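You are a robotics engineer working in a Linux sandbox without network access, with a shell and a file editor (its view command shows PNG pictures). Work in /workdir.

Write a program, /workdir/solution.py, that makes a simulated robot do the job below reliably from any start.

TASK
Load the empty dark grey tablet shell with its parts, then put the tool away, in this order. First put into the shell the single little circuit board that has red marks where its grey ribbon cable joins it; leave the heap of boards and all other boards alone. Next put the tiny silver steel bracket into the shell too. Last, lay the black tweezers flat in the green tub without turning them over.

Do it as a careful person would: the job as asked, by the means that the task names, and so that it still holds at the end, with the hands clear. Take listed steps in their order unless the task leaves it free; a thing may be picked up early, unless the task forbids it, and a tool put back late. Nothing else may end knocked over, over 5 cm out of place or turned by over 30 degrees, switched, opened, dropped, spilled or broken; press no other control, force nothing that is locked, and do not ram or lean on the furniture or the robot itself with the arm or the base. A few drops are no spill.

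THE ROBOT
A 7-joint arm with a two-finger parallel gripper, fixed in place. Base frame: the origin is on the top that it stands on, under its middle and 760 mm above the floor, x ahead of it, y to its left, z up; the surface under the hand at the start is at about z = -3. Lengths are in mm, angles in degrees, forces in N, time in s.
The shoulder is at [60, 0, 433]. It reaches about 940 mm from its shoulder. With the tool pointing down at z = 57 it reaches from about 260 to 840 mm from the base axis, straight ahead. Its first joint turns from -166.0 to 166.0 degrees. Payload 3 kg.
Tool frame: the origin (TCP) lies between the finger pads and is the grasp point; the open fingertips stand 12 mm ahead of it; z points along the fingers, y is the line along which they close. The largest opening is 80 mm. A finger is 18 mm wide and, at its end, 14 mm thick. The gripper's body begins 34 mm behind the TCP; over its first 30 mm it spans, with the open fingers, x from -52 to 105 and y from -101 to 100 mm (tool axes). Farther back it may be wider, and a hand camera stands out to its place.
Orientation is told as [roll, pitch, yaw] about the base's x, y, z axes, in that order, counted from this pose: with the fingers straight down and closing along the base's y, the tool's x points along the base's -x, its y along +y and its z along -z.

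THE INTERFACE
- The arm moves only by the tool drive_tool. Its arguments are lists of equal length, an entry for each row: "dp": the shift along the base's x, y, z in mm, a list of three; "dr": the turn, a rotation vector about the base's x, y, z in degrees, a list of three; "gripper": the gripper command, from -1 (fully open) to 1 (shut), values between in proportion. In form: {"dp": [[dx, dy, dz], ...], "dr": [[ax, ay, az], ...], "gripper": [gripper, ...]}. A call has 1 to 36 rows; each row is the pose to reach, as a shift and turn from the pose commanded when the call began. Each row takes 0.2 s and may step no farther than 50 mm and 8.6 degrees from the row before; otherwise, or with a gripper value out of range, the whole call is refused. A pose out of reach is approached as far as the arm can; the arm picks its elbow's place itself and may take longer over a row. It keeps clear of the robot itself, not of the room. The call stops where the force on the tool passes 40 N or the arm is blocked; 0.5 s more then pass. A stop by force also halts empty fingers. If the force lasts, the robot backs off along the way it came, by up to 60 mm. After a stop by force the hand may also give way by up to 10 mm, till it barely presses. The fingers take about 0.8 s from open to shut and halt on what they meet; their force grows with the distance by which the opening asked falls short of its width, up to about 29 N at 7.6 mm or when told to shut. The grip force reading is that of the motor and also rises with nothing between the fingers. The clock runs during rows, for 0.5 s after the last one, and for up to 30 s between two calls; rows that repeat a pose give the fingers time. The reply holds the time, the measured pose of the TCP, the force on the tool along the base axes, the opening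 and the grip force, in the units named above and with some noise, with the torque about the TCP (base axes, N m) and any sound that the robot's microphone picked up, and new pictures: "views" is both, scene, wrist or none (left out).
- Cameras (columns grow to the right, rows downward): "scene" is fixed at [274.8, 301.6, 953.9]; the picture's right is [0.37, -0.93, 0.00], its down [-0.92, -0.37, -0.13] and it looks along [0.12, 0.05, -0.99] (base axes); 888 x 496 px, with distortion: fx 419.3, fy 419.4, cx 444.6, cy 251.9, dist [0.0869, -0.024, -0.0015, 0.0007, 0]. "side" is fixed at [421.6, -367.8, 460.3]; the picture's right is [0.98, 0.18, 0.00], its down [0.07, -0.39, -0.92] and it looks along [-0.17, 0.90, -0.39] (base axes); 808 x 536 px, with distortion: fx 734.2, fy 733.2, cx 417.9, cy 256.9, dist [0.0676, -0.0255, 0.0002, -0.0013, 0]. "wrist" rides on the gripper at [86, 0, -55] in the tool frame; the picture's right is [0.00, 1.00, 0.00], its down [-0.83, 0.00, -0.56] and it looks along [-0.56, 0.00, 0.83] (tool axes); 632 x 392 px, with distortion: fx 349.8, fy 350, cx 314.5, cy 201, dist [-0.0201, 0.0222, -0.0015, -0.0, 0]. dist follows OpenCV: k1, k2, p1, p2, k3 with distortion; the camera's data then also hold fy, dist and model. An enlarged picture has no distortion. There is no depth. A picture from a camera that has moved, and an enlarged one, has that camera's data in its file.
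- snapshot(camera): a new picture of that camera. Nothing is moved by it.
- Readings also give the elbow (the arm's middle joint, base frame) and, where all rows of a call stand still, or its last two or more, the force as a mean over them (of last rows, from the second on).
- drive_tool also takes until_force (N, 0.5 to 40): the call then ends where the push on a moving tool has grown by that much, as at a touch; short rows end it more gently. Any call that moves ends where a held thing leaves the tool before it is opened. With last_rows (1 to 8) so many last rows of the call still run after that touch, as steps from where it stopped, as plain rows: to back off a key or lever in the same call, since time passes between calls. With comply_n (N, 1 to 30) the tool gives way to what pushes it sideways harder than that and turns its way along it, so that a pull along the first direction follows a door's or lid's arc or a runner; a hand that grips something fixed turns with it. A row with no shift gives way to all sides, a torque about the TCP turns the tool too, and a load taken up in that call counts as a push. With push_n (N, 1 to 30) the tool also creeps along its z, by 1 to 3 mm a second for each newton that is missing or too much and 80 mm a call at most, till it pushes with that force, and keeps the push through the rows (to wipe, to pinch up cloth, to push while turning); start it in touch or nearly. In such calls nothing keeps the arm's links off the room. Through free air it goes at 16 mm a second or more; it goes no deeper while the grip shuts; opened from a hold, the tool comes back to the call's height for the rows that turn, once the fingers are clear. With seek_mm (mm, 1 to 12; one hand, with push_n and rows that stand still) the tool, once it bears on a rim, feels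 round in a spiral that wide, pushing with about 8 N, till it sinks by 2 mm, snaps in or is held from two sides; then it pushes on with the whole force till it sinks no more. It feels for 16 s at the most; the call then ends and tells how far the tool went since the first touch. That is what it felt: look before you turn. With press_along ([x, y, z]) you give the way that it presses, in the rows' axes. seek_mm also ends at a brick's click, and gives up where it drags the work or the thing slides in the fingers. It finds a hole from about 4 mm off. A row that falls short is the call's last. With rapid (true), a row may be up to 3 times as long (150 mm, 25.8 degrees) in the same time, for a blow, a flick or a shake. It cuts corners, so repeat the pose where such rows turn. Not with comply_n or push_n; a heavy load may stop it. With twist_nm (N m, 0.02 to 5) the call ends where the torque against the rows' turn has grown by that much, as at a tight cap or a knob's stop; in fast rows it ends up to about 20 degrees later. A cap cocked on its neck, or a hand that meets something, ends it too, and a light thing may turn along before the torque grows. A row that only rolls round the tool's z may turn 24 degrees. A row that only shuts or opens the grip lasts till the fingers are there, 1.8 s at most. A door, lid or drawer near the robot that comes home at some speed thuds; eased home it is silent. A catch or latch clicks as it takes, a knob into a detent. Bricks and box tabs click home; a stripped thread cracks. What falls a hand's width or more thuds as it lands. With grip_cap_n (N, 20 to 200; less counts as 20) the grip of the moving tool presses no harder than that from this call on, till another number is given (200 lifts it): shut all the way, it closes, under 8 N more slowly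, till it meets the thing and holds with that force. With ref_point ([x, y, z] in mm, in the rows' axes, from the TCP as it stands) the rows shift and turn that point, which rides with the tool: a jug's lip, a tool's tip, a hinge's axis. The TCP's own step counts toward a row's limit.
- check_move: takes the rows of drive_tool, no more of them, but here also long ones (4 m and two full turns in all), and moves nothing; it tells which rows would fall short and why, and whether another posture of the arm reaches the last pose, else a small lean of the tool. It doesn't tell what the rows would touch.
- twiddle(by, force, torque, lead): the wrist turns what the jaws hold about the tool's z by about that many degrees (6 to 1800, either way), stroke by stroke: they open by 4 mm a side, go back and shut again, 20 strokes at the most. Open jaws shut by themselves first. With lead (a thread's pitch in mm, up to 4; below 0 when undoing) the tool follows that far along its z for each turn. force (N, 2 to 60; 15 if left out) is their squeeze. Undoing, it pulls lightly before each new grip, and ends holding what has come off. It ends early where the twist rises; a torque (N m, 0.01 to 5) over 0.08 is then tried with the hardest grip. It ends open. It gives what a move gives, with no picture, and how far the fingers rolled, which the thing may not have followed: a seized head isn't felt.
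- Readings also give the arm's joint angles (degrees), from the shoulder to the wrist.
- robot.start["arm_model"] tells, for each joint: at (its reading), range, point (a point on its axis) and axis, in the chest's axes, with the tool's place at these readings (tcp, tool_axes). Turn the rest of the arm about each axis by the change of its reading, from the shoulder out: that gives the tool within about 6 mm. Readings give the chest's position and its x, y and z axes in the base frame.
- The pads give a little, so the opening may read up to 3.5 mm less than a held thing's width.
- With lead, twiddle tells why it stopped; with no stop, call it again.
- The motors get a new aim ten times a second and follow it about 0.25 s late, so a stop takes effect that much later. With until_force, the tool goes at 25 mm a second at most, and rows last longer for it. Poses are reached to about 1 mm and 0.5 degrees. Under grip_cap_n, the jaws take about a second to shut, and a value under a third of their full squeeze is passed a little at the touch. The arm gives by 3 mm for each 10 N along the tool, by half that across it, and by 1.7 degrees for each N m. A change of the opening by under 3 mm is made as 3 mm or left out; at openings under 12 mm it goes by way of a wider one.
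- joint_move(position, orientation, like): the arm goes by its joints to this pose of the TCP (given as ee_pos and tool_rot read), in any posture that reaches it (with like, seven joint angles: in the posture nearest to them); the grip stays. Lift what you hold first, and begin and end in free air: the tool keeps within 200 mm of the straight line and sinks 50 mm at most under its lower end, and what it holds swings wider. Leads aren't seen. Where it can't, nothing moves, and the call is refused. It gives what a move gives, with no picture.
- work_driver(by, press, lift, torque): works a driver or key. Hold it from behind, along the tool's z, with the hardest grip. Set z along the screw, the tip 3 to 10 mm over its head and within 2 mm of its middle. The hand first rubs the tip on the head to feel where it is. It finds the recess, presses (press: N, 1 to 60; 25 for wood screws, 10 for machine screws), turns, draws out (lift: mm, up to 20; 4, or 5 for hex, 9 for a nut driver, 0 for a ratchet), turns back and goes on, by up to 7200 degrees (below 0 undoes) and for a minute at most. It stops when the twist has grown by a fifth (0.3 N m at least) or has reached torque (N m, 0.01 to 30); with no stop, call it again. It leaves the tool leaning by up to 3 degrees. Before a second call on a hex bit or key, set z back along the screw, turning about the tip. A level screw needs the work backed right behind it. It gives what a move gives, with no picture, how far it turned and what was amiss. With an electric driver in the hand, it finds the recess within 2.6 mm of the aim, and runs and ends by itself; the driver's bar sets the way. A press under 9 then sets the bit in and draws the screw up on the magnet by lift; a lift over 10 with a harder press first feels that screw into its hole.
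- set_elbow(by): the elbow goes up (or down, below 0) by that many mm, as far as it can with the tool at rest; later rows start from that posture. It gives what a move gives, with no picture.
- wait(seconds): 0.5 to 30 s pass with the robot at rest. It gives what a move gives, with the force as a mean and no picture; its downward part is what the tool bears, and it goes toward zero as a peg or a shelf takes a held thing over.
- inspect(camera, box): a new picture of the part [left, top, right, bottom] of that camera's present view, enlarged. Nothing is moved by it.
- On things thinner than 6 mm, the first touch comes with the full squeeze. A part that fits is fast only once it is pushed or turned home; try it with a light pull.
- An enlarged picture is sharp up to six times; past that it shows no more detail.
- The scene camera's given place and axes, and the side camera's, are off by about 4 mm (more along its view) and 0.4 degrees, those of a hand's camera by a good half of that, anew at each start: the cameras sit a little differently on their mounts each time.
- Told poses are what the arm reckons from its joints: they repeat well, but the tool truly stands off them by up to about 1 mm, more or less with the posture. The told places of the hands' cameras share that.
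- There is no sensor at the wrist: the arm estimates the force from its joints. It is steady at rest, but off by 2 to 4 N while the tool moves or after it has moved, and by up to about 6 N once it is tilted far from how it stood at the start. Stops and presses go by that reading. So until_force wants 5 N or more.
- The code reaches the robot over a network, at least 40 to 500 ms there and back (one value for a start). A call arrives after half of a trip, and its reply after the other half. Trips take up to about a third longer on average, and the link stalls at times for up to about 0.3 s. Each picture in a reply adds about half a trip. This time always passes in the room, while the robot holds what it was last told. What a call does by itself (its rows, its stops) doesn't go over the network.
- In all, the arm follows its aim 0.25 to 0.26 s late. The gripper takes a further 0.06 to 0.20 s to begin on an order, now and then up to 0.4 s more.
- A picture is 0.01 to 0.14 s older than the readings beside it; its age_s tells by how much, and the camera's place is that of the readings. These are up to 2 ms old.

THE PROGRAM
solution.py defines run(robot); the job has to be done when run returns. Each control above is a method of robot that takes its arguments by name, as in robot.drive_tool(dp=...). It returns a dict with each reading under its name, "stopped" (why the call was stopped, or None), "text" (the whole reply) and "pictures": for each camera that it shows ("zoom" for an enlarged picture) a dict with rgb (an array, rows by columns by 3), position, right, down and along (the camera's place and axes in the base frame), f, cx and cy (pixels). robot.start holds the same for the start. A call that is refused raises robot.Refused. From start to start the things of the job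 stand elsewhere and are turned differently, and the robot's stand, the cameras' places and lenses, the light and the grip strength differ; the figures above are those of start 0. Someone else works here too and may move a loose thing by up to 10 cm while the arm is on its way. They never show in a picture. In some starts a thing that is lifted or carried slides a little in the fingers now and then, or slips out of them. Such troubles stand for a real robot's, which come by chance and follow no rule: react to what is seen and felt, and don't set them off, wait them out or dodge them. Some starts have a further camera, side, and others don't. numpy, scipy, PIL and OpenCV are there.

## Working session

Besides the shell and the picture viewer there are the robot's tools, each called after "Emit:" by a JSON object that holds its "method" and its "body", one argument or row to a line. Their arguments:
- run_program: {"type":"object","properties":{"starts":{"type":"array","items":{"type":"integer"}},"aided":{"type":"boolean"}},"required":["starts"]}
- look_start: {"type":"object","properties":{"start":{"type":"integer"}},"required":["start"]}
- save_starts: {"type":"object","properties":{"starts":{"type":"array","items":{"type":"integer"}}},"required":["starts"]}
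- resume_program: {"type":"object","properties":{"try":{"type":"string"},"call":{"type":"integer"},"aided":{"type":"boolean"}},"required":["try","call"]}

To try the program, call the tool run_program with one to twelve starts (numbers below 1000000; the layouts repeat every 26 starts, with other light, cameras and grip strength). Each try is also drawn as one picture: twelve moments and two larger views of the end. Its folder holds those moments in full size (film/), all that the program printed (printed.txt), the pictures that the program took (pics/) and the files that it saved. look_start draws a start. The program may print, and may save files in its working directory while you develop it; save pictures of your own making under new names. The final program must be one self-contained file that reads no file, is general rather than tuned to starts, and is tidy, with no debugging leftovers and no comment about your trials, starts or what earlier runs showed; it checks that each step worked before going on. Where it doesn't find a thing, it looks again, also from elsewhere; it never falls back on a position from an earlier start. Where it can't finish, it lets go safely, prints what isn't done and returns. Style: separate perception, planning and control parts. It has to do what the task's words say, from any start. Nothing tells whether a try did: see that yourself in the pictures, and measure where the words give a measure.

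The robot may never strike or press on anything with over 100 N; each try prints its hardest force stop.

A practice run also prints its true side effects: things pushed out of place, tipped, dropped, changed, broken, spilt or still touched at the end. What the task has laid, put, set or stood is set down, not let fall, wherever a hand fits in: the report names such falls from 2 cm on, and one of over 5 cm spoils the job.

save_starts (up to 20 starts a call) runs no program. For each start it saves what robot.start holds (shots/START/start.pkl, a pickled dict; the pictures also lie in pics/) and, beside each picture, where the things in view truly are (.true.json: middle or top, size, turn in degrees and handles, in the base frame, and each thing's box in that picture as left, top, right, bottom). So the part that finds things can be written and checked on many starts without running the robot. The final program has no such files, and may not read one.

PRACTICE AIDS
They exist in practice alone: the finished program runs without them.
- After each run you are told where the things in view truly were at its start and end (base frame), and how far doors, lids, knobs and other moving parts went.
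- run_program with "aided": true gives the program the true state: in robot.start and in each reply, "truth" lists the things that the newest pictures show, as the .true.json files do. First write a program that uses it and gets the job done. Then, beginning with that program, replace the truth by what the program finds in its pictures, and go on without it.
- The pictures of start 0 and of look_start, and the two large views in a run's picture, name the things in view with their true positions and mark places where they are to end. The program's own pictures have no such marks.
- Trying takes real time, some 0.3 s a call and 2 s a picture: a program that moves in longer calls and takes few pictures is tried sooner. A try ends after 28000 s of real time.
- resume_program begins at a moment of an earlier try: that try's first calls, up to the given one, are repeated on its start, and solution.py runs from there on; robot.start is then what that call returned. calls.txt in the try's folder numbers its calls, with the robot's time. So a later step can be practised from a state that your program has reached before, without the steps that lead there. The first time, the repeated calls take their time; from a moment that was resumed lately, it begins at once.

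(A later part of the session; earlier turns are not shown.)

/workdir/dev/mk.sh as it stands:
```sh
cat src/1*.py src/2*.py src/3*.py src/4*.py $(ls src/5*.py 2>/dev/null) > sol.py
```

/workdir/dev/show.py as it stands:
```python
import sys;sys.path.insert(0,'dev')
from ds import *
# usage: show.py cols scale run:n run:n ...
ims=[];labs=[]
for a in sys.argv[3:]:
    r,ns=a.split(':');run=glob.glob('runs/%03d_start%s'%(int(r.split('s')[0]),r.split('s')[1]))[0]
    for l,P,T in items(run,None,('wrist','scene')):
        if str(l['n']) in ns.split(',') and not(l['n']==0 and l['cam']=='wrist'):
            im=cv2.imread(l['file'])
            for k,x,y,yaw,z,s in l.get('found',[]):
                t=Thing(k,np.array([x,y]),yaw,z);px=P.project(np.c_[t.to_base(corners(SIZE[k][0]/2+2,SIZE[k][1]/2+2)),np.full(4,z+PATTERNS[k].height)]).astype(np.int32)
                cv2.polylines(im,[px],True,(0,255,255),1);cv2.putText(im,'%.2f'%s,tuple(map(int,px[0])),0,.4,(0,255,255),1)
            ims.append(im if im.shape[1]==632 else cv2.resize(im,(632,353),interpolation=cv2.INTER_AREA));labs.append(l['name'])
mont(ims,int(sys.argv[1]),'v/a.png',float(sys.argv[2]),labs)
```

```bash
cd /workdir; cat dev/dev.sh; cat dev/spy.py 2>/dev/null | head -120; ls runs/037_start95 | head; sed -n 1,140p runs/037_start95/printed.txt | cut -c1-220
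```

```text
bash dev/mk.sh; cat sol.py dev/spy.py > solution.py; echo "INJECT.update($1)" >> solution.py; python3 -c "import solution"


import pickle,time,sys,traceback
NAMES={'returned board':(BOARD,0),'steel bracket':(BRACKET,0),'tweezers':(TWEEZERS,180),'tablet shell':(SHELL,90),'green pass tub inside':(TUB,90),'screw shaker':(SHAKER,0)}
INJECT={}
def _tag():
    f=sys._getframe(2);o=[];k=None
    while f:
        if isinstance(f.f_locals.get('self'),(Job,Arm)) and f.f_code.co_name[0]!='_':
            o.append(f.f_code.co_name);k=k or f.f_locals.get('kind')
        f=f.f_back
    return '.'.join(x for x in o[::-1] if x not in('put','move'))+' '+str(k)
class Spy:
    def __init__(s,robot):
        s.r=robot;s.start=robot.start;s.Refused=robot.Refused;s.T={};s.log=[];s.tag='start';s.n=0;s.w=80;s.src=None;s.rng=np.random.default_rng(int(robot.start['pictures']['wrist']['rgb'].sum()));s.note('start',robot.start)
    def note(s,name,r):
        seen=[]
        for t in r.get('truth',[]):
            if t['name']=='sponge':
                c=np.array(t['centre'])
                if np.linalg.norm(c-s.__dict__.get('sp',c))>3:print('   SPONGE',c)
                s.sp=c
            if t['name'] in NAMES:
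                k,o=NAMES[t['name']];c=t.get('centre',t.get('top'));seen.append(k)
                z=t['foot_top_z'][0] if k in(BOARD,BRACKET) else 0
                if k==TWEEZERS:z=c[2]-4
                new=Thing(k,np.array(c[:2]),t['yaw']+o,z,t.get('tilt',0))
                if k in s.T and (new.shift_from(s.T[k])>2.5 or abs(new.z-s.T[k].z)>2):print('   TRUTH',show(new),'by',round(new.shift_from(s.T[k])))
                s.T[k]=new
        if BOARD in s.T and SPONGE not in s.T:b=s.T[BOARD];s.T[SPONGE]=Thing(SPONGE,b.to_base([0,-20]),b.yaw+90)
        for cam,p in r.get('pictures',{}).items():
            s.log.append(dict(n=s.n,cam=cam,tag=s.tag,seen=seen,pic={k:v for k,v in p.items() if k!='rgb'},T={k:(*t.xy,t.yaw,t.z,t.score) for k,t in s.T.items()},width=s.w,src=s.src or cam,found=[]))
        if 'ee_pos' in r and name!='snapshot':
            s.w=r['width']
            print(s.n,s.tag,r['time'],np.round(r['ee_pos'],1).tolist(),np.round(r['tool_rot']).astype(int).tolist(),'Fz',r['wrist_force'][2],'w',r['width'],r['grasp_force'],'q',round(r['joint angles'][2]),round(r['joint angles'][3]),round(r['joint angles'][6]),(r['stopped'] or '')[:60],[l for l in r['text'].split('\n') if 'sound' in l or 'short' in l or 'heard' in l] or '')
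    def __getattr__(s,name):
        def f(**kw):
            s.n+=1;s.src=kw.get('camera');s.tag=_tag()
            cut=None
            if name=='drive_tool' and 'carry' in s.tag and len(kw['dp'])>8 and INJECT.get(s.tag.split()[1],0)>0:
                INJECT[s.tag.split()[1]]-=1;n=len(kw['dp']);cut=int(s.rng.integers(1,max(2,n*0.85)));g=float(1-2*(s.w+7)/80)
                kw=dict(dp=kw['dp'][:cut+3],dr=kw['dr'][:cut+3]);kw['gripper']=([1.0]*cut+[g]*3)[:len(kw['dp'])];print('INJECT',s.tag,cut,n)
                r=s.r.drive_tool(**kw);s.n+=1;kw=dict(dp=[[0,0,0],[0,0,6]]+[[0,0,12]]*5,dr=[[0,0,0]]*7,gripper=[g,g,g,g,1,1,1])
            r=getattr(s.r,name)(**kw)
            if cut:r['stopped']='the held thing left the tool'
            s.note(name,r);return r
        return f
def show(t):return f'{t.kind} {t.xy.round(1)} yaw {wrap(t.yaw):.0f} z {t.z} s {t.score:.2f}'
_run=run
def run(robot):
    R=Spy(robot);cand=Bench.candidates
    def candidates(self,picture,kind,*a):
        found=cand(self,picture,kind,*a);t=R.T.get(kind)
        R.log[-1]['found']+=[(x.kind,*x.xy,x.yaw,x.z,x.score) for x in found[:1]]
        print('   SEEN',R.n,show(found[0]) if found else kind+' NONE',*(['err',round(distance(found[0].xy,t.xy) if kind==SHAKER else found[0].shift_from(t),1)] if found and t else []),[round(float(x.score),2) for x in found[1:3]] or '')
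        return found
    Bench.candidates=candidates
    def logged(name):
        g=globals()[name]
        def f(*a):
            r=g(*a)
            if r and sys._getframe(1).f_code.co_name not in('plan_transfer',):print('   PLAN',name,r.hold.spot,r.hold.yaw,r.hold.gap,r.pose.at.round(1),round(wrap(r.pose.yaw)),r.pose.pitch,r.pose.roll,'cost',round(r.cost,1),show(r.thing))
            return r
        globals()[name]=f
    logged('plan_transfer');logged('plan_release')
    try:_run(R)
    except Exception:print('CRASH',traceback.format_exc())
    R.snapshot(camera='scene')
    print('CPU',round(time.process_time()))
    pickle.dump(R.log,open('log.pkl','wb'))
    print('\n'*3+' '*3000)
calls.txt
film
film.png
log.pkl
pics
printed.txt
solution.py
0 start 0.0 [-38.8, 487.1, 267.8] [0, 0, 0] Fz 0.0 w 79.9 0.0 q -22 138 98  
   SEEN 1 tub [308.3 330.5] yaw 45 z 0.0 s 0.96 err 5.1 
   SEEN 1 shell [107.7 427.2] yaw 47 z 0.0 s 0.91 err 4.5 
   SEEN 1 belt console NONE 
   SEEN 1 sponge [336.1 585.8] yaw 45 z 0.0 s 0.55 err 4.4 [0.36]
   SEEN 1 tweezers [486.5 494.2] yaw 136 z 0.0 s 0.83 err 6.8 
2 limber_up None 12.7 [-38.9, 487.6, 267.7] [0, 0, 143] Fz 0.9 w 79.9 0.2 q -11 137 -44  
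3 locate.view.travel shell 15.4 [109.9, 360.8, 220.5] [0, 0, 92] Fz -1.0 w 79.9 0.0 q -18 163 -6  
   SEEN 4 shell [101.9 424.4] yaw 47 z 0.0 s 0.72 err 4.7 
5 locate.view.travel board 19.5 [336.2, 585.0, 134.4] [0, 0, 90] Fz -0.1 w 79.9 0.1 q -16 102 -37  
   SEEN 6 sponge [331.6 584.8] yaw 45 z 0.0 s 0.61 err 2.1 [0.35, 0.35]
   SEEN 6 board [346.4 600.6] yaw -45 z 32.0 s 1.10 err 0.6 [1.03]
   SEEN 6 bracket [341.3 556.6] yaw 40 z 32.0 s 1.01 err 1.6 
   SEEN 6 screw shaker NONE 
   PLAN plan_transfer (2, 0) 180 6 [347.8 599.2  44. ] 135 0.0 0.0 cost 0.4 board [346.4 600.6] yaw -45 z 32.0 s 1.10
7 take.approach.travel board 26.7 [347.9, 600.3, 120.1] [0, 0, 135] Fz 0.5 w 79.9 0.1 q -7 98 -76  
   SEEN 8 board [346.9 600.8] yaw -44 z 32.0 s 1.22 err 1.4 [1.15, 0.79]
9 take.pinch board 30.2 [348.2, 598.9, 85.4] [0, 0, 136] Fz -0.1 w 55.9 0.0 q -6 96 -77  
10 take.pinch.feel board 33.0 [348.1, 599.8, 47.6] [0, 0, 136] Fz 0.2 w 55.9 0.0 q -6 93 -77  
11 take.pinch board 33.9 [349.0, 599.4, 44.4] [0, 0, 136] Fz 0.4 w 55.9 0.1 q -6 92 -77  
12 take.pinch.work_fingers board 35.9 [348.5, 598.9, 44.5] [0, 0, 136] Fz 0.9 w 45.9 0.0 q -6 92 -77  
13 take.pinch.feel board 37.4 [349.1, 599.7, 41.8] [0, 0, 136] Fz 4.1 w 46.2 0.7 q -6 92 -78  
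14 take.pinch.work_fingers board 39.4 [348.9, 599.9, 41.3] [0, 0, 136] Fz 5.1 w 42.9 26.4 q -5 92 -78  
   PLAN plan_release (2, 0) 180 6 [ 74.9 394.7  15. ] -153 0.0 0.0 cost 3.1 board [ 73.1 393.8] yaw 27 z 3.0 s 0.00
   TRUTH board [346. 601.] yaw -45 z 38.0 s 0.00 by 1
15 deliver.carry board 41.9 [348.8, 598.9, 47.7] [0, 0, 136] Fz 0.0 w 42.9 26.4 q -5 93 -78  
INJECT deliver.carry board 18 33
   TRUTH board [196. 522.] yaw -13 z 0.0 s 14.00 by 169
17 deliver.carry board 49.9 [166.7, 499.0, 64.7] [-1, 15, 177] Fz -0.2 w 0.0 19.5 q -19 130 -76 the held thing left the tool 
Another attempt for the board: it slipped
18 take_stock.still_holds board 51.6 [166.7, 499.0, 64.8] [-1, 15, 177] Fz -0.2 w 0.0 18.6 q -19 130 -76  
19 take_stock.unhand.work_fingers board 56.6 [166.7, 499.0, 64.8] [-1, 15, 177] Fz -0.1 w 54.3 0.0 q -19 130 -76  
20 take_stock.unhand board 58.5 [166.2, 498.8, 79.8] [-1, 15, 177] Fz 1.4 w 54.3 0.1 q -19 131 -76  
21 take_stock.unhand board 59.7 [166.4, 498.8, 114.5] [-1, 15, 177] Fz -0.7 w 54.3 0.0 q -20 133 -77  
22 locate.view.travel shell 64.8 [104.7, 359.1, 220.3] [0, 0, 92] Fz -0.1 w 79.9 0.0 q -22 163 -6  
23 locate.view.right_elbow shell 65.9 [104.6, 359.2, 220.2] [0, 0, 92] Fz 0.0 w 79.9 0.1 q -22 163 -6  
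24 locate.view.right_elbow shell 67.7 [104.4, 359.2, 220.2] [0, 0, 92] Fz 0.7 w 79.9 0.1 q -4 163 -9  
   SEEN 25 shell [101.9 424.4] yaw 47 z 0.0 s 0.67 err 4.7 
26 locate.view.travel board 72.1 [186.0, 498.9, 134.9] [0, 0, -179] Fz 0.0 w 79.9 0.1 q 10 132 -96  
   SEEN 27 shell [122.  446.5] yaw 47 z 0.0 s 0.45 err 26.3 
   SEEN 27 board [195.4 522. ] yaw -16 z 3.0 s 1.06 err 1.9 [1.03, 0.67]
   SEEN 27 screw shaker NONE 
   PLAN plan_transfer (2, 0) 180 6 [197.3 521.4  23. ] 164 0.0 0.0 cost 3.1 board [195.4 522. ] yaw -16 z 3.0 s 1.06
28 take.approach.travel board 77.4 [196.5, 521.8, 97.5] [0, 0, 164] Fz 0.6 w 79.9 0.1 q 5 126 -82  
   SEEN 29 board [195.1 521.9] yaw -16 z 3.0 s 0.98 err 2.3 [0.96, 0.6]
30 take.pinch board 80.5 [197.5, 521.4, 66.1] [0, 0, 164] Fz 0.9 w 55.9 0.0 q 4 124 -82  
31 take.pinch.feel board 83.2 [196.3, 521.1, 26.5] [0, 0, 164] Fz -0.3 w 55.9 0.1 q 3 121 -81  
32 take.pinch.feel board 88.1 [197.2, 521.1, 15.5] [0, 0, 164] Fz 1.0 w 55.9 0.1 q 3 120 -82 stopped in row 21: the force on the tool changed by as much  
33 take.pinch board 89.1 [197.2, 521.1, 15.5] [0, 0, 164] Fz 0.8 w 55.9 0.1 q 3 120 -82  
   TRUTH board [199. 529.] yaw -16 z 0.0 s 26.00 by 9
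   TRUTH shell [111. 435.] yaw -129 z 0 s 0.00 by 17
34 take.pinch.work_fingers board 91.5 [197.2, 521.7, 21.6] [0, 0, 164] Fz 14.2 w 23.8 27.8 q 3 120 -82  
35 take.unhand.work_fingers board 95.5 [197.4, 521.9, 21.1] [-1, 0, 164] Fz -0.5 w 54.5 0.0 q 3 120 -82  
36 take.unhand board 97.5 [197.1, 521.7, 30.7] [0, 0, 164] Fz 0.8 w 54.5 0.0 q 3 121 -82  
37 take.unhand board 98.6 [197.2, 521.1, 66.2] [0, 0, 164] Fz -0.3 w 54.5 0.0 q 4 124 -82  
Another attempt for the board: the fingers missed it
38 locate.view.travel shell 103.2 [123.9, 381.6, 219.1] [0, 0, 91] Fz -0.1 w 79.9 0.0 q 7 159 -12  
   SEEN 39 shell [109.3 430.9] yaw 51 z 0.0 s 0.68 err 4.8 
40 locate.view.travel board 107.0 [180.5, 513.9, 135.5] [0, 0, 29] Fz 0.4 w 79.9 0.1 q -5 130 43  
   SEEN 41 sponge [328.3 583.9] yaw 46 z 0.0 s 0.62 err 5.4 [0.49]
   SEEN 41 board [201.6 531.7] yaw -14 z 0.0 s 0.77 err 5.3 
   SEEN 41 screw shaker NONE 
   PLAN plan_transfer (5, 0) 180 6 [206.5 530.5  23. ] 166 0.0 0.0 cost 3.3 board [201.6 531.7] yaw -14 z 0.0 s 0.77
42 take.approach.travel board 117.5 [206.7, 530.5, 97.9] [0, 0, 166] Fz 0.3 w 79.9 0.0 q 18 122 -71  
   SEEN 43 board [196.1 529.7] yaw -21 z 0.0 s 0.94 err 4.2 [0.77]
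Another attempt for the board: it has moved
44 locate.view.travel shell 123.6 [115.9, 366.1, 220.4] [0, 0, 96] Fz 0.0 w 79.9 0.0 q 30 162 -19  
45 locate.view.right_elbow shell 124.7 [115.9, 366.0, 220.3] [0, 0, 97] Fz 0.0 w 79.9 0.0 q 30 162 -19  
46 locate.view.right_elbow shell 126.3 [116.2, 366.2, 220.6] [0, 0, 97] Fz -0.4 w 79.9 0.0 q 8 162 -16  
   SEEN 47 shell [109.3 430.9] yaw 51 z 0.0 s 0.69 err 4.8 
48 locate.view.travel board 129.4 [203.4, 512.8, 134.5] [0, 0, 114] Fz -0.4 w 79.9 0.1 q 3 129 -37  
   SEEN 49 board [198.8 531.5] yaw -22 z 0.0 s 0.63 err 4.1 
   SEEN 49 screw shaker NONE 
   PLAN plan_transfer (0, 15.5) 90 5.0 [204.6 545.9  23. ] 68 0.0 0.0 cost 3.8 board [198.8 531.5] yaw -22 z 0.0 s 0.63
50 take.approach.travel board 135.8 [204.6, 546.0, 97.9] [0, 0, 68] Fz 0.1 w 79.9 0.1 q -5 120 1  
   SEEN 51 board [199.8 531.1] yaw -18 z 0.0 s 0.83 err 2.3 [0.72]
52 take.pinch board 139.0 [204.0, 545.5, 65.1] [0, 0, 72] Fz 0.9 w 35.9 0.0 q -4 118 -2  
53 take.pinch.feel board 141.8 [205.0, 546.1, 27.4] [0, 0, 72] Fz 0.5 w 35.9 0.0 q -3 115 -2  
54 take.pinch.feel board 147.8 [205.1, 546.2, 14.5] [0, 0, 72] Fz 0.8 w 35.9 0.0 q -2 114 -2 stopped in row 26: the force on the tool changed by as much  
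55 take.pinch board 148.7 [205.1, 546.1, 14.5] [0, 0, 72] Fz 0.8 w 35.9 0.1 q -2 114 -2  
56 take.pinch.work_fingers board 151.1 [204.6, 546.0, 14.6] [0, 0, 72] Fz -0.4 w 23.8 27.3 q -2 114 -2  
   PLAN plan_release (0, 15.5) 90 5.0 [ 92.5 398.4  15. ] 171 0.0 0.0 cost 3.2 board [107.8 395.9] yaw 81 z 3.0 s 0.00
   TRUTH board [199. 529.] yaw -19 z 9.0 s 15.00 by 1
57 deliver.carry board 153.7 [204.7, 545.9, 23.4] [0, 0, 72] Fz -1.4 w 23.8 27.3 q -2 115 -2  
   TRUTH board [222. 544.] yaw 77 z 37.0 s 17.00 by 29
58 deliver.carry board 161.7 [204.9, 545.6, 52.1] [-15, 0, 168] Fz -0.6 w 23.8 27.0 q 2 120 -48  
   TRUTH board [143. 461.] yaw 62 z 3.0 s 0.00 by 111
59 deliver.carry board 164.8 [108.0, 426.5, 52.5] [-15, 0, 171] Fz 0.4 w 0.0 21.1 q -29 145 -43 stopped in row 13: the held thing left the tool; the command 
Another attempt for the board: it slipped
60 take_stock.still_holds board 166.6 [108.0, 426.6, 52.2] [-15, 0, 171] Fz 0.1 w 0.0 20.6 q -29 145 -42  
61 take_stock.unhand.work_fingers board 170.4 [108.1, 426.4, 54.0] [-15, 0, 171] Fz -0.9 w 35.9 0.0 q -29 145 -43  
62 take_stock.unhand board 172.3 [108.4, 426.1, 68.5] [-15, 0, 171] Fz -0.8 w 35.9 0.1 q -29 146 -43  
63 take_stock.unhand board 173.5 [107.5, 426.1, 104.4] [-15, 0, 171] Fz -0.3 w 35.9 0.0 q -29 149 -42  
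64 locate.view.travel shell 178.2 [116.2, 366.2, 219.6] [0, 0, 96] Fz -0.4 w 79.9 0.0 q 31 162 -18  
65 locate.view.right_elbow shell 179.3 [116.3, 366.2, 219.5] [0, 0, 96] Fz -0.4 w 79.9 0.1 q 31 162 -18  
66 locate.view.right_elbow shell 181.0 [116.3, 366.5, 219.7] [0, 0, 96] Fz -0.3 w 79.9 0.1 q 4 162 -14  
   SEEN 67 shell [109.3 430.9] yaw 51 z 0.0 s 0.68 err 5.9 
68 locate.view.travel board 186.2 [124.4, 435.2, 134.9] [0, 0, -153] Fz 0.4 w 79.9 0.1 q 12 146 -111  
   SEEN 69 board [143.8 462.4] yaw 63 z 3.0 s 1.23 err 2.1 [1.09, 0.66]
   SEEN 69 screw shaker NONE 
70 locate.view.travel board 195.1 [127.9, 456.3, 134.2] [0, 0, 18] Fz 0.2 w 79.9 0.0 q -22 141 41  
   SEEN 71 board [142.1 460.9] yaw 63 z 3.0 s 1.24 err 1.3 [1.13, 0.89]
   SEEN 71 screw shaker NONE 
   PLAN plan_transfer (2, 0) 0 6 [143.  462.6  15. ] 63 0.0 0.0 cost 0.4 board [142.1 460.9] yaw 63 z 3.0 s 1.24
72 take.approach.travel board 200.2 [142.7, 463.4, 90.1] [0, 0, 63] Fz -0.4 w 79.9 0.1 q -9 138 -2  
   SEEN 73 board [143.  460.8] yaw 62 z 3.0 s 1.22 err 0.2 [1.11, 0.92]
74 take.pinch board 203.0 [144.4, 462.2, 57.5] [0, 0, 62] Fz 0.9 w 55.9 0.1 q -6 135 -3  
75 take.pinch.feel board 205.8 [143.7, 462.4, 18.8] [0, 0, 62] Fz 0.0 w 55.9 0.1 q -3 132 -3  
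76 take.pinch.feel board 208.3 [144.3, 462.7, 15.6] [0, 0, 62] Fz 1.6 w 55.9 0.0 q -3 132 -3 stopped in row 9: the force on the tool changed by as much a 
77 take.pinch board 209.2 [144.3, 462.7, 15.6] [0, 0, 62] Fz 1.5 w 55.9 0.2 q -3 132 -3  
   TRUTH shell [111. 436.] yaw -130 z 0 s 0.00 by 3
78 take.pinch.work_fingers board 211.6 [144.2, 462.7, 15.6] [0, 0, 62] Fz 1.2 w 42.9 26.8 q -3 132 -3  
   PLAN plan_release (2, 0) 0 6 [ 83.3 400.3  15. ] 71 0.0 0.0 cost 2.8 board [ 82.7 398.4] yaw 71 z 3.0 s 0.00
   TRUTH board [143. 461.] yaw 62 z 12.0 s 0.00 by 0
79 deliver.carry board 213.5 [143.5, 462.5, 24.8] [0, 0, 62] Fz -1.4 w 42.9 27.0 q -4 132 -3  
   TRUTH board [137. 459.] yaw 63 z 3.0 s 0.00 by 7
80 deliver.carry board 215.8 [122.2, 443.2, 52.6] [0, -15, 65] Fz -0.3 w 14.9 0.1 q 5 144 -3 stopped in row 9: the held thing left the tool; the commande 
Another attempt for the board: it slipped
81 take_stock.still_holds board 217.6 [122.1, 443.2, 52.6] [0, -15, 65] Fz -0.2 w 0.0 21.6 q 5 144 -3  
82 take_stock.unhand.work_fingers board 222.5 [122.0, 443.3, 52.3] [0, -15, 65] Fz -0.3 w 54.0 0.2 q 5 144 -3  
83 take_stock.unhand board 224.4 [121.9, 442.7, 67.9] [0, -15, 65] Fz -0.4 w 54.0 0.0 q 4 146 -4  
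84 take_stock.unhand board 225.6 [121.8, 442.4, 102.5] [0, -15, 65] Fz -0.9 w 54.0 0.0 q 2 148 -4  
85 locate.view.travel shell 229.2 [115.8, 366.6, 219.6] [0, 0, 96] Fz -0.2 w 79.9 0.1 q -57 161 -5  
86 locate.view.right_elbow shell 230.2 [115.9, 366.9, 219.7] [0, 0, 96] Fz -0.3 w 79.9 0.1 q -57 161 -5  
87 locate.view.right_elbow shell 232.8 [116.2, 367.3, 220.2] [0, 0, 96] Fz -0.1 w 79.9 0.1 q -1 162 -14  
   SEEN 88 shell [109.3 430.9] yaw 50 z 0.0 s 0.69 err 4.5 
89 locate.view.travel board 237.2 [103.7, 437.2, 134.8] [0, 0, 17] Fz -1.0 w 79.9 0.1 q -6 147 61  
   SEEN 90 board [136.3 459. ] yaw 64 z 3.0 s 1.19 err 1.1 [1.11, 0.63]
   SEEN 90 screw shaker NONE 
   PLAN plan_transfer (2, 0) 0 6 [137.2 460.8  15. ] 64 0.0 0.0 cost 0.3 board [136.3 459. ] yaw 64 z 3.0 s 1.19
91 take.approach.travel board 242.5 [137.6, 461.3, 89.4] [0, 0, 64] Fz 0.1 w 79.9 0.0 q 2 139 20  
   SEEN 92 board [137.1 459. ] yaw 63 z 3.0 s 1.21 err 0.1 [1.13, 0.86]
93 take.pinch board 246.2 [138.0, 460.3, 57.0] [0, 0, 63] Fz -1.0 w 55.9 0.1 q 1 137 22  
94 take.pinch.feel board 249.0 [138.0, 461.0, 19.0] [0, 0, 63] Fz -0.8 w 55.9 0.0 q 0 133 22  
95 take.pinch.feel board 251.4 [138.0, 460.9, 15.4] [0, 0, 63] Fz 0.8 w 55.9 0.2 q 1 133 21 stopped in row 9: the force on the tool changed by as much a 
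96 take.pinch board 252.4 [137.9, 460.9, 15.5] [0, 0, 63] Fz 0.7 w 55.9 0.6 q 1 133 21  
97 take.pinch.work_fingers board 254.6 [138.0, 460.9, 15.4] [0, 0, 63] Fz 0.5 w 42.9 26.3 q 0 133 21  
   PLAN plan_release (2, 0) 0 6 [ 82.9 400.6  15. ] 70 0.0 0.0 cost 2.8 board [ 82.3 398.7] yaw 70 z 3.0 s 0.00
   TRUTH board [137. 459.] yaw 63 z 13.0 s 0.00 by 0
98 deliver.carry board 256.1 [137.9, 460.8, 25.5] [0, 0, 63] Fz -0.4 w 42.9 26.8 q 1 134 21  
```

```bash
cd /workdir; sed -n 160,230p runs/037_start95/printed.txt | cut -c1-200; ls runs/037_start95/pics | tr '\n' ' ' | cut -c1-1500; export PYTHONPATH=$PYTHONPATH:dev; python3 dev/show.py 2 1.3 37s95:134,136,138,140
```

```text
   SEEN 113 screw shaker NONE 
   PLAN plan_transfer (0, 0) 90 5.0 [340.6 556.3  44. ] 130 0.0 0.0 cost 0.1 bracket [340.6 556.3] yaw 40 z 32.0 s 1.00
114 take.approach.travel bracket 291.5 [340.2, 557.1, 120.0] [0, 0, 130] Fz -0.8 w 79.9 0.0 q 7 108 -61  
   SEEN 115 bracket [341.1 556.8] yaw 40 z 32.0 s 1.02 err 0.3 
116 take.pinch bracket 294.2 [341.2, 556.2, 85.6] [0, 0, 130] Fz 0.6 w 35.6 0.1 q 6 106 -61  
117 take.pinch.feel bracket 297.0 [341.3, 557.1, 48.0] [0, 0, 130] Fz 0.5 w 35.6 0.0 q 6 103 -60  
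118 take.pinch bracket 297.9 [341.5, 557.0, 43.9] [0, 0, 130] Fz 0.4 w 35.6 0.1 q 6 103 -60  
119 take.pinch.work_fingers bracket 299.9 [341.2, 556.7, 44.0] [0, 0, 130] Fz -0.2 w 27.0 0.2 q 6 104 -60  
120 take.pinch.feel bracket 301.4 [341.4, 557.3, 41.5] [0, 0, 130] Fz 3.4 w 27.0 0.7 q 5 103 -60  
121 take.pinch.work_fingers bracket 303.2 [341.3, 557.2, 41.5] [0, 0, 130] Fz 3.7 w 25.1 26.8 q 5 103 -60  
   PLAN plan_release (0, 0) 90 5.0 [143.3 438.8  15. ] 170 0.0 0.0 cost 2.0 bracket [143.3 438.8] yaw 80 z 3.0 s 0.00
   TRUTH bracket [341. 556.] yaw 40 z 36.0 s 7.00 by 1
122 deliver.carry bracket 305.7 [340.8, 556.4, 48.3] [0, 0, 130] Fz 0.3 w 25.1 27.1 q 6 104 -60  
INJECT deliver.carry bracket 10 20
   TRUTH bracket [236. 508.] yaw -10 z 1.0 s 5.00 by 115
124 deliver.carry bracket 311.9 [204.2, 488.8, 64.4] [0, 0, 156] Fz -0.3 w 0.0 19.9 q 7 129 -67 the held thing left the tool 
Another attempt for the bracket: it slipped
125 take_stock.still_holds bracket 313.6 [204.2, 488.8, 64.4] [0, 0, 156] Fz -0.3 w 0.0 19.7 q 7 129 -67  
126 take_stock.unhand.work_fingers bracket 317.4 [204.1, 488.8, 64.3] [0, 0, 156] Fz -0.3 w 35.9 0.0 q 7 129 -67  
127 take_stock.unhand bracket 319.3 [204.0, 488.7, 78.9] [0, 0, 156] Fz -1.0 w 35.9 0.0 q 8 130 -67  
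128 take_stock.unhand bracket 320.5 [204.1, 488.7, 114.1] [0, 0, 156] Fz -0.2 w 35.9 0.1 q 11 132 -68  
129 locate.view.travel shell 324.4 [115.2, 366.8, 219.9] [0, 0, 95] Fz -0.3 w 79.7 0.1 q 21 162 -16  
130 locate.view.right_elbow shell 325.5 [115.2, 366.8, 219.9] [0, 0, 95] Fz -0.2 w 79.7 0.1 q 21 162 -16  
131 locate.view.right_elbow shell 326.9 [115.2, 366.8, 219.8] [0, 0, 95] Fz -0.3 w 79.7 0.1 q 8 162 -14  
   SEEN 132 shell [109.3 430.8] yaw 50 z 0.0 s 0.72 err 4.5 
133 locate.view.travel bracket 331.4 [222.8, 486.7, 135.2] [0, 0, 175] Fz -0.2 w 79.7 0.0 q 9 133 -94  
   SEEN 134 shell [112.5 435.9] yaw 51 z 0.0 s 0.47 err 3.2 
   SEEN 134 bracket NONE 
135 locate.view.travel bracket 339.6 [185.3, 490.7, 135.1] [0, 0, -5] Fz 0.1 w 79.7 0.1 q -24 133 58  
   SEEN 136 sponge NONE 
   SEEN 136 bracket NONE 
137 locate.view.travel bracket 344.8 [203.2, 470.8, 134.8] [0, 0, 85] Fz -0.5 w 79.7 0.0 q -9 137 -20  
   SEEN 138 sponge NONE 
   SEEN 138 bracket NONE 
139 locate.leads.view.travel bracket 349.7 [138.7, 423.1, 269.8] [0, 0, 45] Fz -0.9 w 79.7 0.1 q -12 150 36  
   SEEN 140 sponge [327.6 582.7] yaw 46 z 0.0 s 0.55 err 6.6 
   SEEN 140 bracket NONE 
141 locate.leads.view.travel bracket 354.0 [138.5, 652.8, 270.1] [0, 0, 45] Fz -0.2 w 79.7 0.1 q -10 102 34  
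   SEEN 142 sponge [328.4 583.6] yaw 46 z 0.0 s 0.78 err 5.4 [0.46, 0.37]
   SEEN 142 bracket NONE 
143 locate.leads.view.travel bracket 359.4 [39.2, 423.4, 270.4] [0, 0, 135] Fz 0.1 w 79.7 0.1 q 4 152 -43  
   SEEN 144 sponge NONE 
   SEEN 144 bracket NONE 
145 locate.leads.view.travel bracket 364.9 [368.8, 423.1, 269.2] [0, 0, 45] Fz -0.4 w 79.7 0.0 q -19 132 5  
   SEEN 146 sponge [328.6 582.8] yaw 45 z 0.0 s 0.77 err 5.2 [0.51, 0.38]
   SEEN 146 bracket NONE 
147 locate.leads.view.travel bracket 369.2 [367.9, 653.0, 270.1] [0, 0, 45] Fz 0.4 w 79.7 0.0 q -13 83 14  
   SEEN 148 sponge [335.6 591.5] yaw 45 z 0.0 s 0.35 err 6.0 
   SEEN 148 bracket NONE 
149 locate.leads.view.travel bracket 374.8 [369.7, 193.1, 270.3] [0, 0, 45] Fz 0.3 w 79.7 0.0 q -30 162 -3  
150 locate.leads.view.right_elbow bracket 375.9 [369.8, 193.5, 270.3] [0, 0, 45] Fz 0.3 w 79.7 0.0 q -29 162 -3  
151 locate.leads.view.right_elbow bracket 377.5 [370.0, 193.5, 270.0] [0, 0, 45] Fz 0.3 w 79.7 0.0 q -7 162 -11  
   SEEN 152 sponge NONE 
   SEEN 152 bracket NONE 
153 locate.leads.view.travel bracket 382.0 [598.5, 423.0, 269.9] [0, 0, 45] Fz 0.3 w 79.7 0.2 q -3 94 -8  
   SEEN 154 sponge NONE 
   SEEN 154 bracket NONE 
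155 locate.leads.view.travel bracket 388.2 [368.6, -36.9, 269.9] [0, 0, 45] Fz 0.5 w 79.7 0.2 q -21 171 -41  
156 locate.leads.view.right_elbow bracket 389.2 [368.8, -36.7, 269.8] [0, 0, 45] Fz 0.5 w 79.7 0.1 q -21 171 -41  
157 locate.leads.view.right_elbow bracket 390.7 [368.9, -36.9, 269.6] [0, 0, 45] Fz 0.1 w 79.7 0.0 q -3 172 -50  
   SEEN 158 sponge NONE 
   SEEN 158 bracket NONE 
159 locate.leads.view.travel bracket 395.6 [598.1, 194.1, 270.0] [0, 0, 45] Fz 0.0 w 79.7 0.0 q 9 122 -22  
   SEEN 160 sponge NONE 
   SEEN 160 bracket NONE 
Stopping: no sight of the bracket.
161 finish.withdraw None 398.4 [598.4, 193.4, 219.9] [0, 0, 45] Fz -0.9 w 79.7 0.0 q 8 123 -22  
Done: board into the shell.
NOT DONE: bracket into the shell.
NOT DONE: tweezers into the tub.
CPU 67
000_scene.json 000_scene.png 000_side.json 000_side.png 000_wrist.json 000_wrist.png 001_scene.json 001_scene.png 005_wrist.json 005_wrist.png 008_wrist.json 008_wrist.png 011_wrist.json 011_wrist.png 033_wrist.json 033_wrist.png 036_wrist.json 036_wrist.png 039_wrist.json 039_wrist.png 053_wrist.json 053_wrist.png 055_wrist.json 055_wrist.png 058_wrist.json 058_wrist.png 063_wrist.json 063_wrist.png 065_wrist.json 065_wrist.png 068_wrist.json 068_wrist.png 088_wrist.json 088_wrist.png 090_wrist.json 090_wrist.png 093_wrist.json 093_wrist.png 095_wrist.json 095_wrist.png 113_wrist.json 113_wrist.png 115_wrist.json 115_wrist.png 118_wrist.json 118_wrist.png 135_wrist.json 135_wrist.png 137_wrist.json 137_wrist.png 139_wrist.json 139_wrist.png 141_wrist.json 141_wrist.png 144_wrist.json 144_wrist.png 163_wrist.json 163_wrist.png 165_wrist.json 165_wrist.png 167_wrist.json 167_wrist.png 170_wrist.json 170_wrist.png 172_wrist.json 172_wrist.png 174_wrist.json 174_wrist.png 176_wrist.json 176_wrist.png 179_wrist.json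 179_wrist.png 181_wrist.json 181_wrist.png 185_wrist.json 185_wrist.png 187_wrist.json 187_wrist.png 192_wrist.json 192_wrist.png 194_wrist.json 194_wrist.png 196_scene.json 196_scene.png 
```

View /workdir/v/a.png

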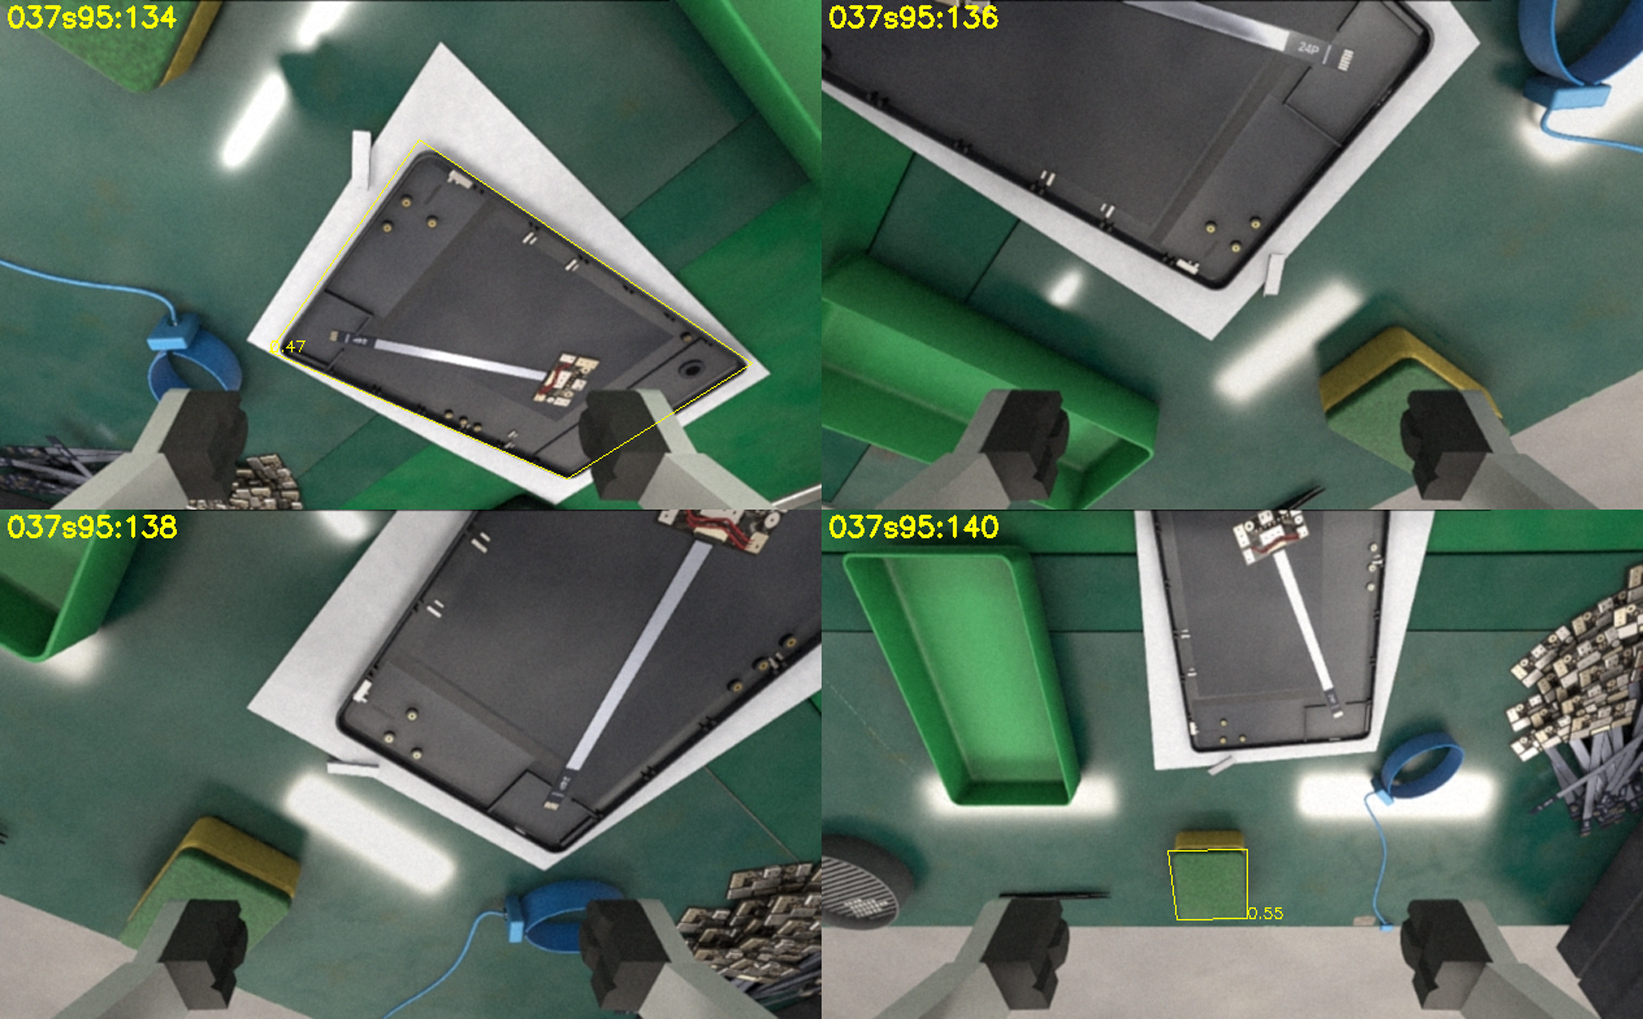

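```bash
cd /workdir; grep -n "SPONGE\|TRUTH\|INJECT" runs/037_start93/printed.txt | cut -c1-200 | head -30; sed -n 20,62p runs/037_start93/printed.txt | cut -c1-200; export PYTHONPATH=$PYTHONPATH:dev; python3 dev/show.py 2 1.3 37s93:10,27,51,55
```

```text
27:   TRUTH board [270. 720.] yaw 0 z 38.0 s 1.00 by 1
29:INJECT deliver.carry board 14 33
30:   TRUTH board [273. 720.] yaw -37 z 32.0 s 0.00 by 18
52:   TRUTH board [274. 722.] yaw -38 z 30.0 s 3.00 by 3
55:   TRUTH board [273. 720.] yaw -38 z 37.0 s 3.00 by 2
57:   TRUTH board [230. 510.] yaw -42 z 38.0 s 15.00 by 214
58:   TRUTH bracket [212. 698.] yaw 131 z 0.0 s 0.00 by 42
59:   SPONGE [275. 678.  19.]
61:   TRUTH board [228. 511.] yaw -42 z 10.0 s 4.00 by 2
63:   TRUTH board [229. 511.] yaw -42 z 6.0 s 4.00 by 1
65:   TRUTH board [229. 511.] yaw -42 z 3.0 s 0.00 by 0
11 take.pinch board 33.3 [272.5, 719.6, 85.9] [0, 0, -180] Fz 1.5 w 56.0 0.0 q 22 66 -95  
12 take.pinch.feel board 36.0 [273.0, 720.5, 47.7] [0, 0, -180] Fz 1.7 w 56.0 0.0 q 21 61 -95  
13 take.pinch board 36.9 [273.3, 720.9, 45.0] [0, 0, -180] Fz 2.4 w 56.0 0.0 q 21 59 -96  
14 take.pinch.work_fingers board 38.9 [273.4, 720.9, 44.6] [0, 0, -180] Fz 2.5 w 46.9 0.2 q 21 59 -96  
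15 take.pinch.feel board 40.4 [273.7, 720.8, 42.0] [0, 0, 180] Fz 6.9 w 46.9 0.0 q 21 60 -96  
16 take.pinch.work_fingers board 42.5 [273.6, 720.5, 41.9] [0, 0, 180] Fz 6.5 w 42.8 34.8 q 21 60 -96  
   PLAN plan_release (2, 0) 180 6 [246.3 529.   15. ] 129 0.0 0.0 cost 3.1 board [245.  530.5] yaw -51 z 3.0 s 0.00
   TRUTH board [270. 720.] yaw 0 z 38.0 s 1.00 by 1
17 deliver.carry board 44.9 [273.0, 719.8, 48.4] [0, 0, 180] Fz 0.6 w 42.8 34.6 q 21 62 -95  
INJECT deliver.carry board 14 33
   TRUTH board [273. 720.] yaw -37 z 32.0 s 0.00 by 18
19 deliver.carry board 51.6 [273.9, 720.9, 68.3] [-1, 15, 131] Fz -0.8 w 0.0 28.2 q 8 46 -45 the held thing left the tool 
Another attempt for the board: it slipped
20 take_stock.still_holds board 53.2 [273.8, 720.9, 68.3] [-1, 15, 131] Fz -0.8 w 0.0 27.8 q 8 46 -45  
21 take_stock.unhand.work_fingers board 58.1 [273.9, 720.8, 67.8] [-1, 15, 131] Fz -0.5 w 54.0 0.1 q 8 46 -45  
22 take_stock.unhand board 59.9 [274.7, 721.2, 83.8] [-1, 15, 131] Fz 0.7 w 54.0 0.0 q 8 49 -45  
23 take_stock.unhand board 61.0 [273.6, 720.2, 117.4] [-1, 15, 131] Fz 0.1 w 54.0 0.0 q 8 54 -45  
24 locate.view.travel shell 65.4 [229.8, 433.0, 220.8] [0, 0, 64] Fz 1.6 w 80.0 0.1 q 6 144 6  
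   SEEN 25 shell [257.3 490.3] yaw 109 z 0.0 s 0.80 err 5.5 
26 locate.view.travel board 69.3 [286.6, 707.1, 135.1] [0, 0, 135] Fz 0.6 w 80.0 0.1 q 15 73 -54  
   SEEN 27 sponge [273.2 696.7] yaw 90 z 0.0 s 0.54 err 4.6 
   SEEN 27 board [274.4 720.1] yaw -37 z 32.0 s 1.23 err 1.4 [1.12]
   SEEN 27 bracket [247.8 700.2] yaw 90 z 32.0 s 0.85 err 2.2 [0.57]
   SEEN 27 screw shaker NONE 
   PLAN plan_transfer (0, 15.5) 90 5.0 [283.8 732.5  44. ] 53 0.0 0.0 cost 3.6 board [274.4 720.1] yaw -37 z 32.0 s 1.23
28 take.approach.travel board 75.6 [284.4, 733.1, 119.0] [0, 0, 53] Fz -0.6 w 80.0 0.2 q 2 61 21  
   SEEN 29 board [273.6 719.9] yaw -37 z 32.0 s 1.24 err 0.6 [1.11, 0.85]
30 take.pinch board 79.5 [282.7, 732.2, 86.0] [0, 0, 53] Fz 2.1 w 36.4 0.0 q 2 59 21  
31 take.pinch.feel board 82.2 [283.0, 732.3, 47.7] [0, 0, 53] Fz 1.6 w 36.4 0.0 q 2 53 21  
32 take.pinch board 83.0 [283.2, 732.5, 45.1] [0, 0, 53] Fz 1.8 w 36.4 0.1 q 2 53 21  
33 take.pinch.work_fingers board 85.4 [283.1, 732.5, 45.1] [0, 0, 53] Fz 1.9 w 26.5 0.2 q 2 53 21  
34 take.pinch.feel board 87.4 [283.3, 732.4, 41.0] [0, 0, 53] Fz 4.5 w 26.4 0.3 q 2 52 21  
   TRUTH board [274. 722.] yaw -38 z 30.0 s 3.00 by 3
35 take.pinch.work_fingers board 89.4 [283.3, 733.3, 41.1] [0, 0, 53] Fz 4.0 w 23.9 35.1 q 2 52 21  
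   PLAN plan_release (0, 15.5) 90 5.0 [238.7 521.7  15. ] 49 0.0 0.0 cost 2.8 board [228.4 510.1] yaw -41 z 3.0 s 0.00
   TRUTH board [273. 720.] yaw -38 z 37.0 s 3.00 by 2
36 deliver.carry board 91.4 [282.7, 731.7, 47.7] [0, 0, 53] Fz -1.0 w 23.9 34.7 q 2 54 21  
   TRUTH board [230. 510.] yaw -42 z 38.0 s 15.00 by 214
   TRUTH bracket [212. 698.] yaw 131 z 0.0 s 0.00 by 42
   SPONGE [275. 678.  19.]
37 deliver.carry board 96.7 [239.2, 521.8, 52.5] [-15, 0, 49] Fz 0.3 w 23.9 34.8 q -12 115 38  
   TRUTH board [228. 511.] yaw -42 z 10.0 s 4.00 by 2
39 deliver.set_down.lower.feel board 99.4 [237.8, 521.9, 21.0] [0, 0, 49] Fz 0.8 w 23.9 34.3 q 1 118 26  
```

View /workdir/v/a.png

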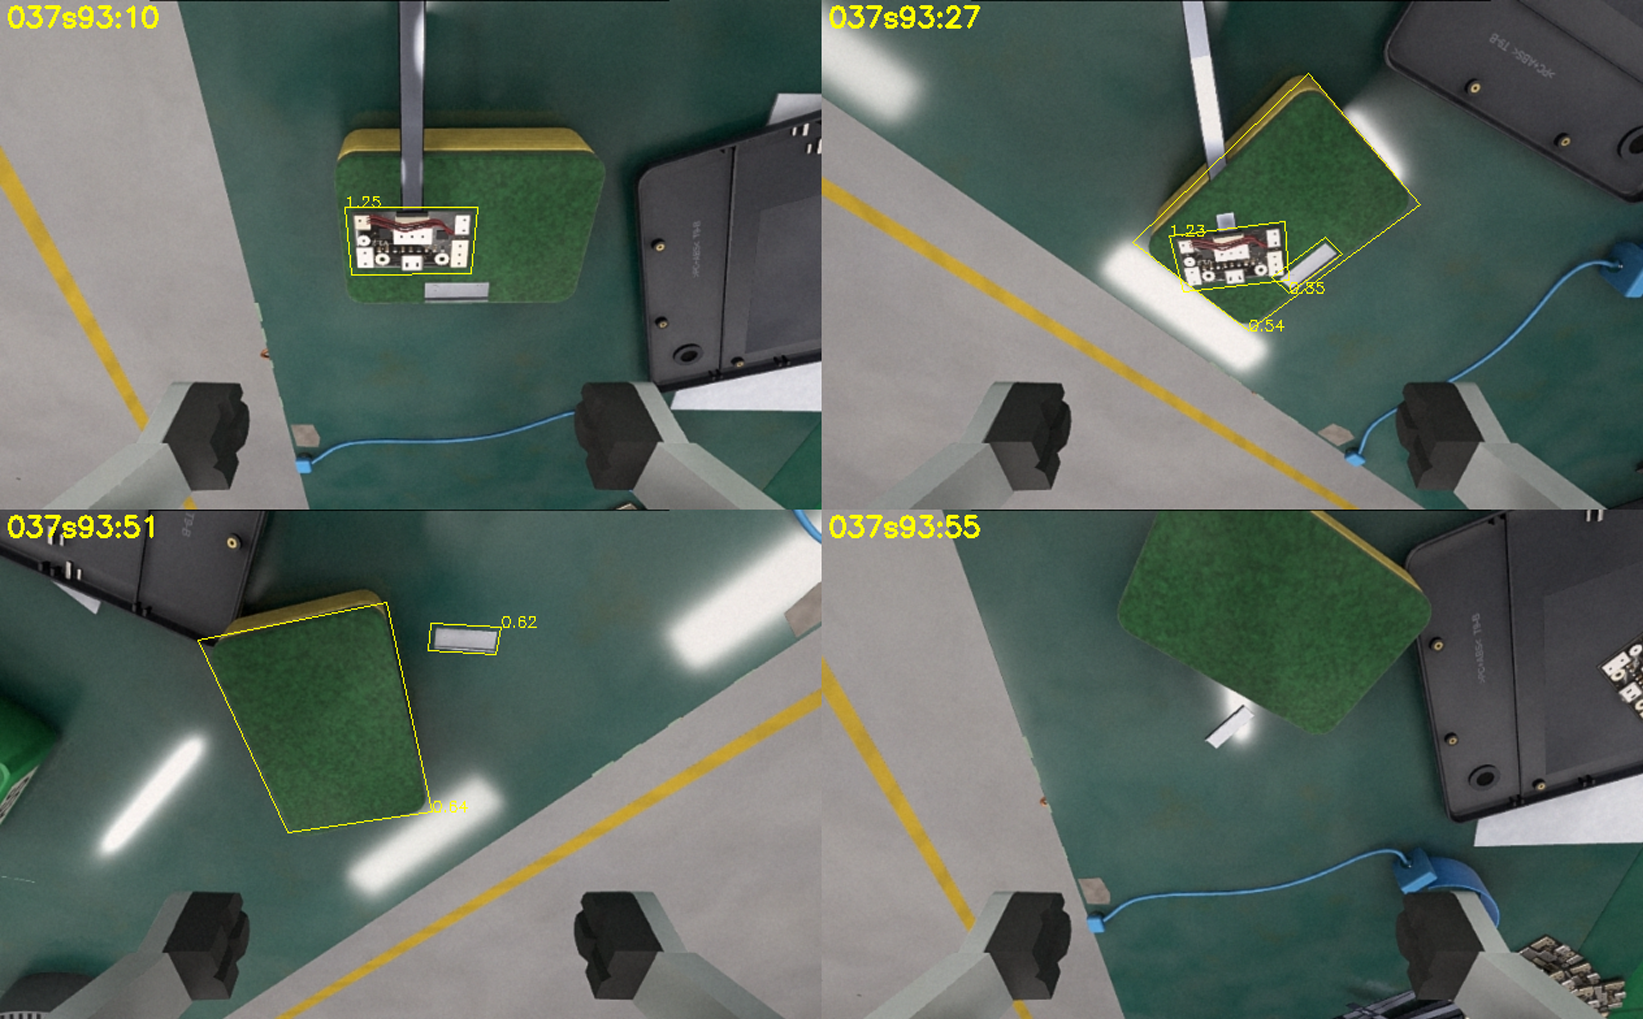

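```bash
cd /workdir; grep -n "BRACKET" -A3 src_bak1/30_plan.py | grep -n "Hold" ; for d in runs/00[1-9]_* runs/01[0-5]_*; do grep -h "Hold(.*, 8, " $d/solution.py 2>/dev/null | head -2 | sed "s|^|$d |"; done | awk '!s[substr($0,index($0," "))]++' | cut -c1-220; ls; ls dev; cat notes* 2>/dev/null | head -50
```

```text
9:159-        ways = [Hold((0, y), 90, 26, gap, bite, y * y / 10 + extra)
runs/005_start1         ways = [Hold((x, 0), 0, 8, gap, 0.5, abs(x) / 4 + extra)
dev
pics
runs
shots
sol.py
solution.py
src
src_bak1
src_bak2
src_bak3
start0
v
aided_job.py
data.py
dev.sh
ds.py
e.py
e20.py
e21.py
e22.py
e23.py
e24.py
e25.py
e26.py
ed.py
edit1.py
ev.py
fp.sh
lib0.py
mk.sh
mont.py
plan_all.py
show.py
slides.py
spy.py
story.py
summ.py
t1.py
t10.py
t11.py
t12.py
t13.py
t14.py
t15.py
t2.py
t3.py
t4.py
t5.py
t6.py
t7.py
t8.py
t9.py
x1.py
x2.py
x3.py
x4.py
x5.py
x6.py
```

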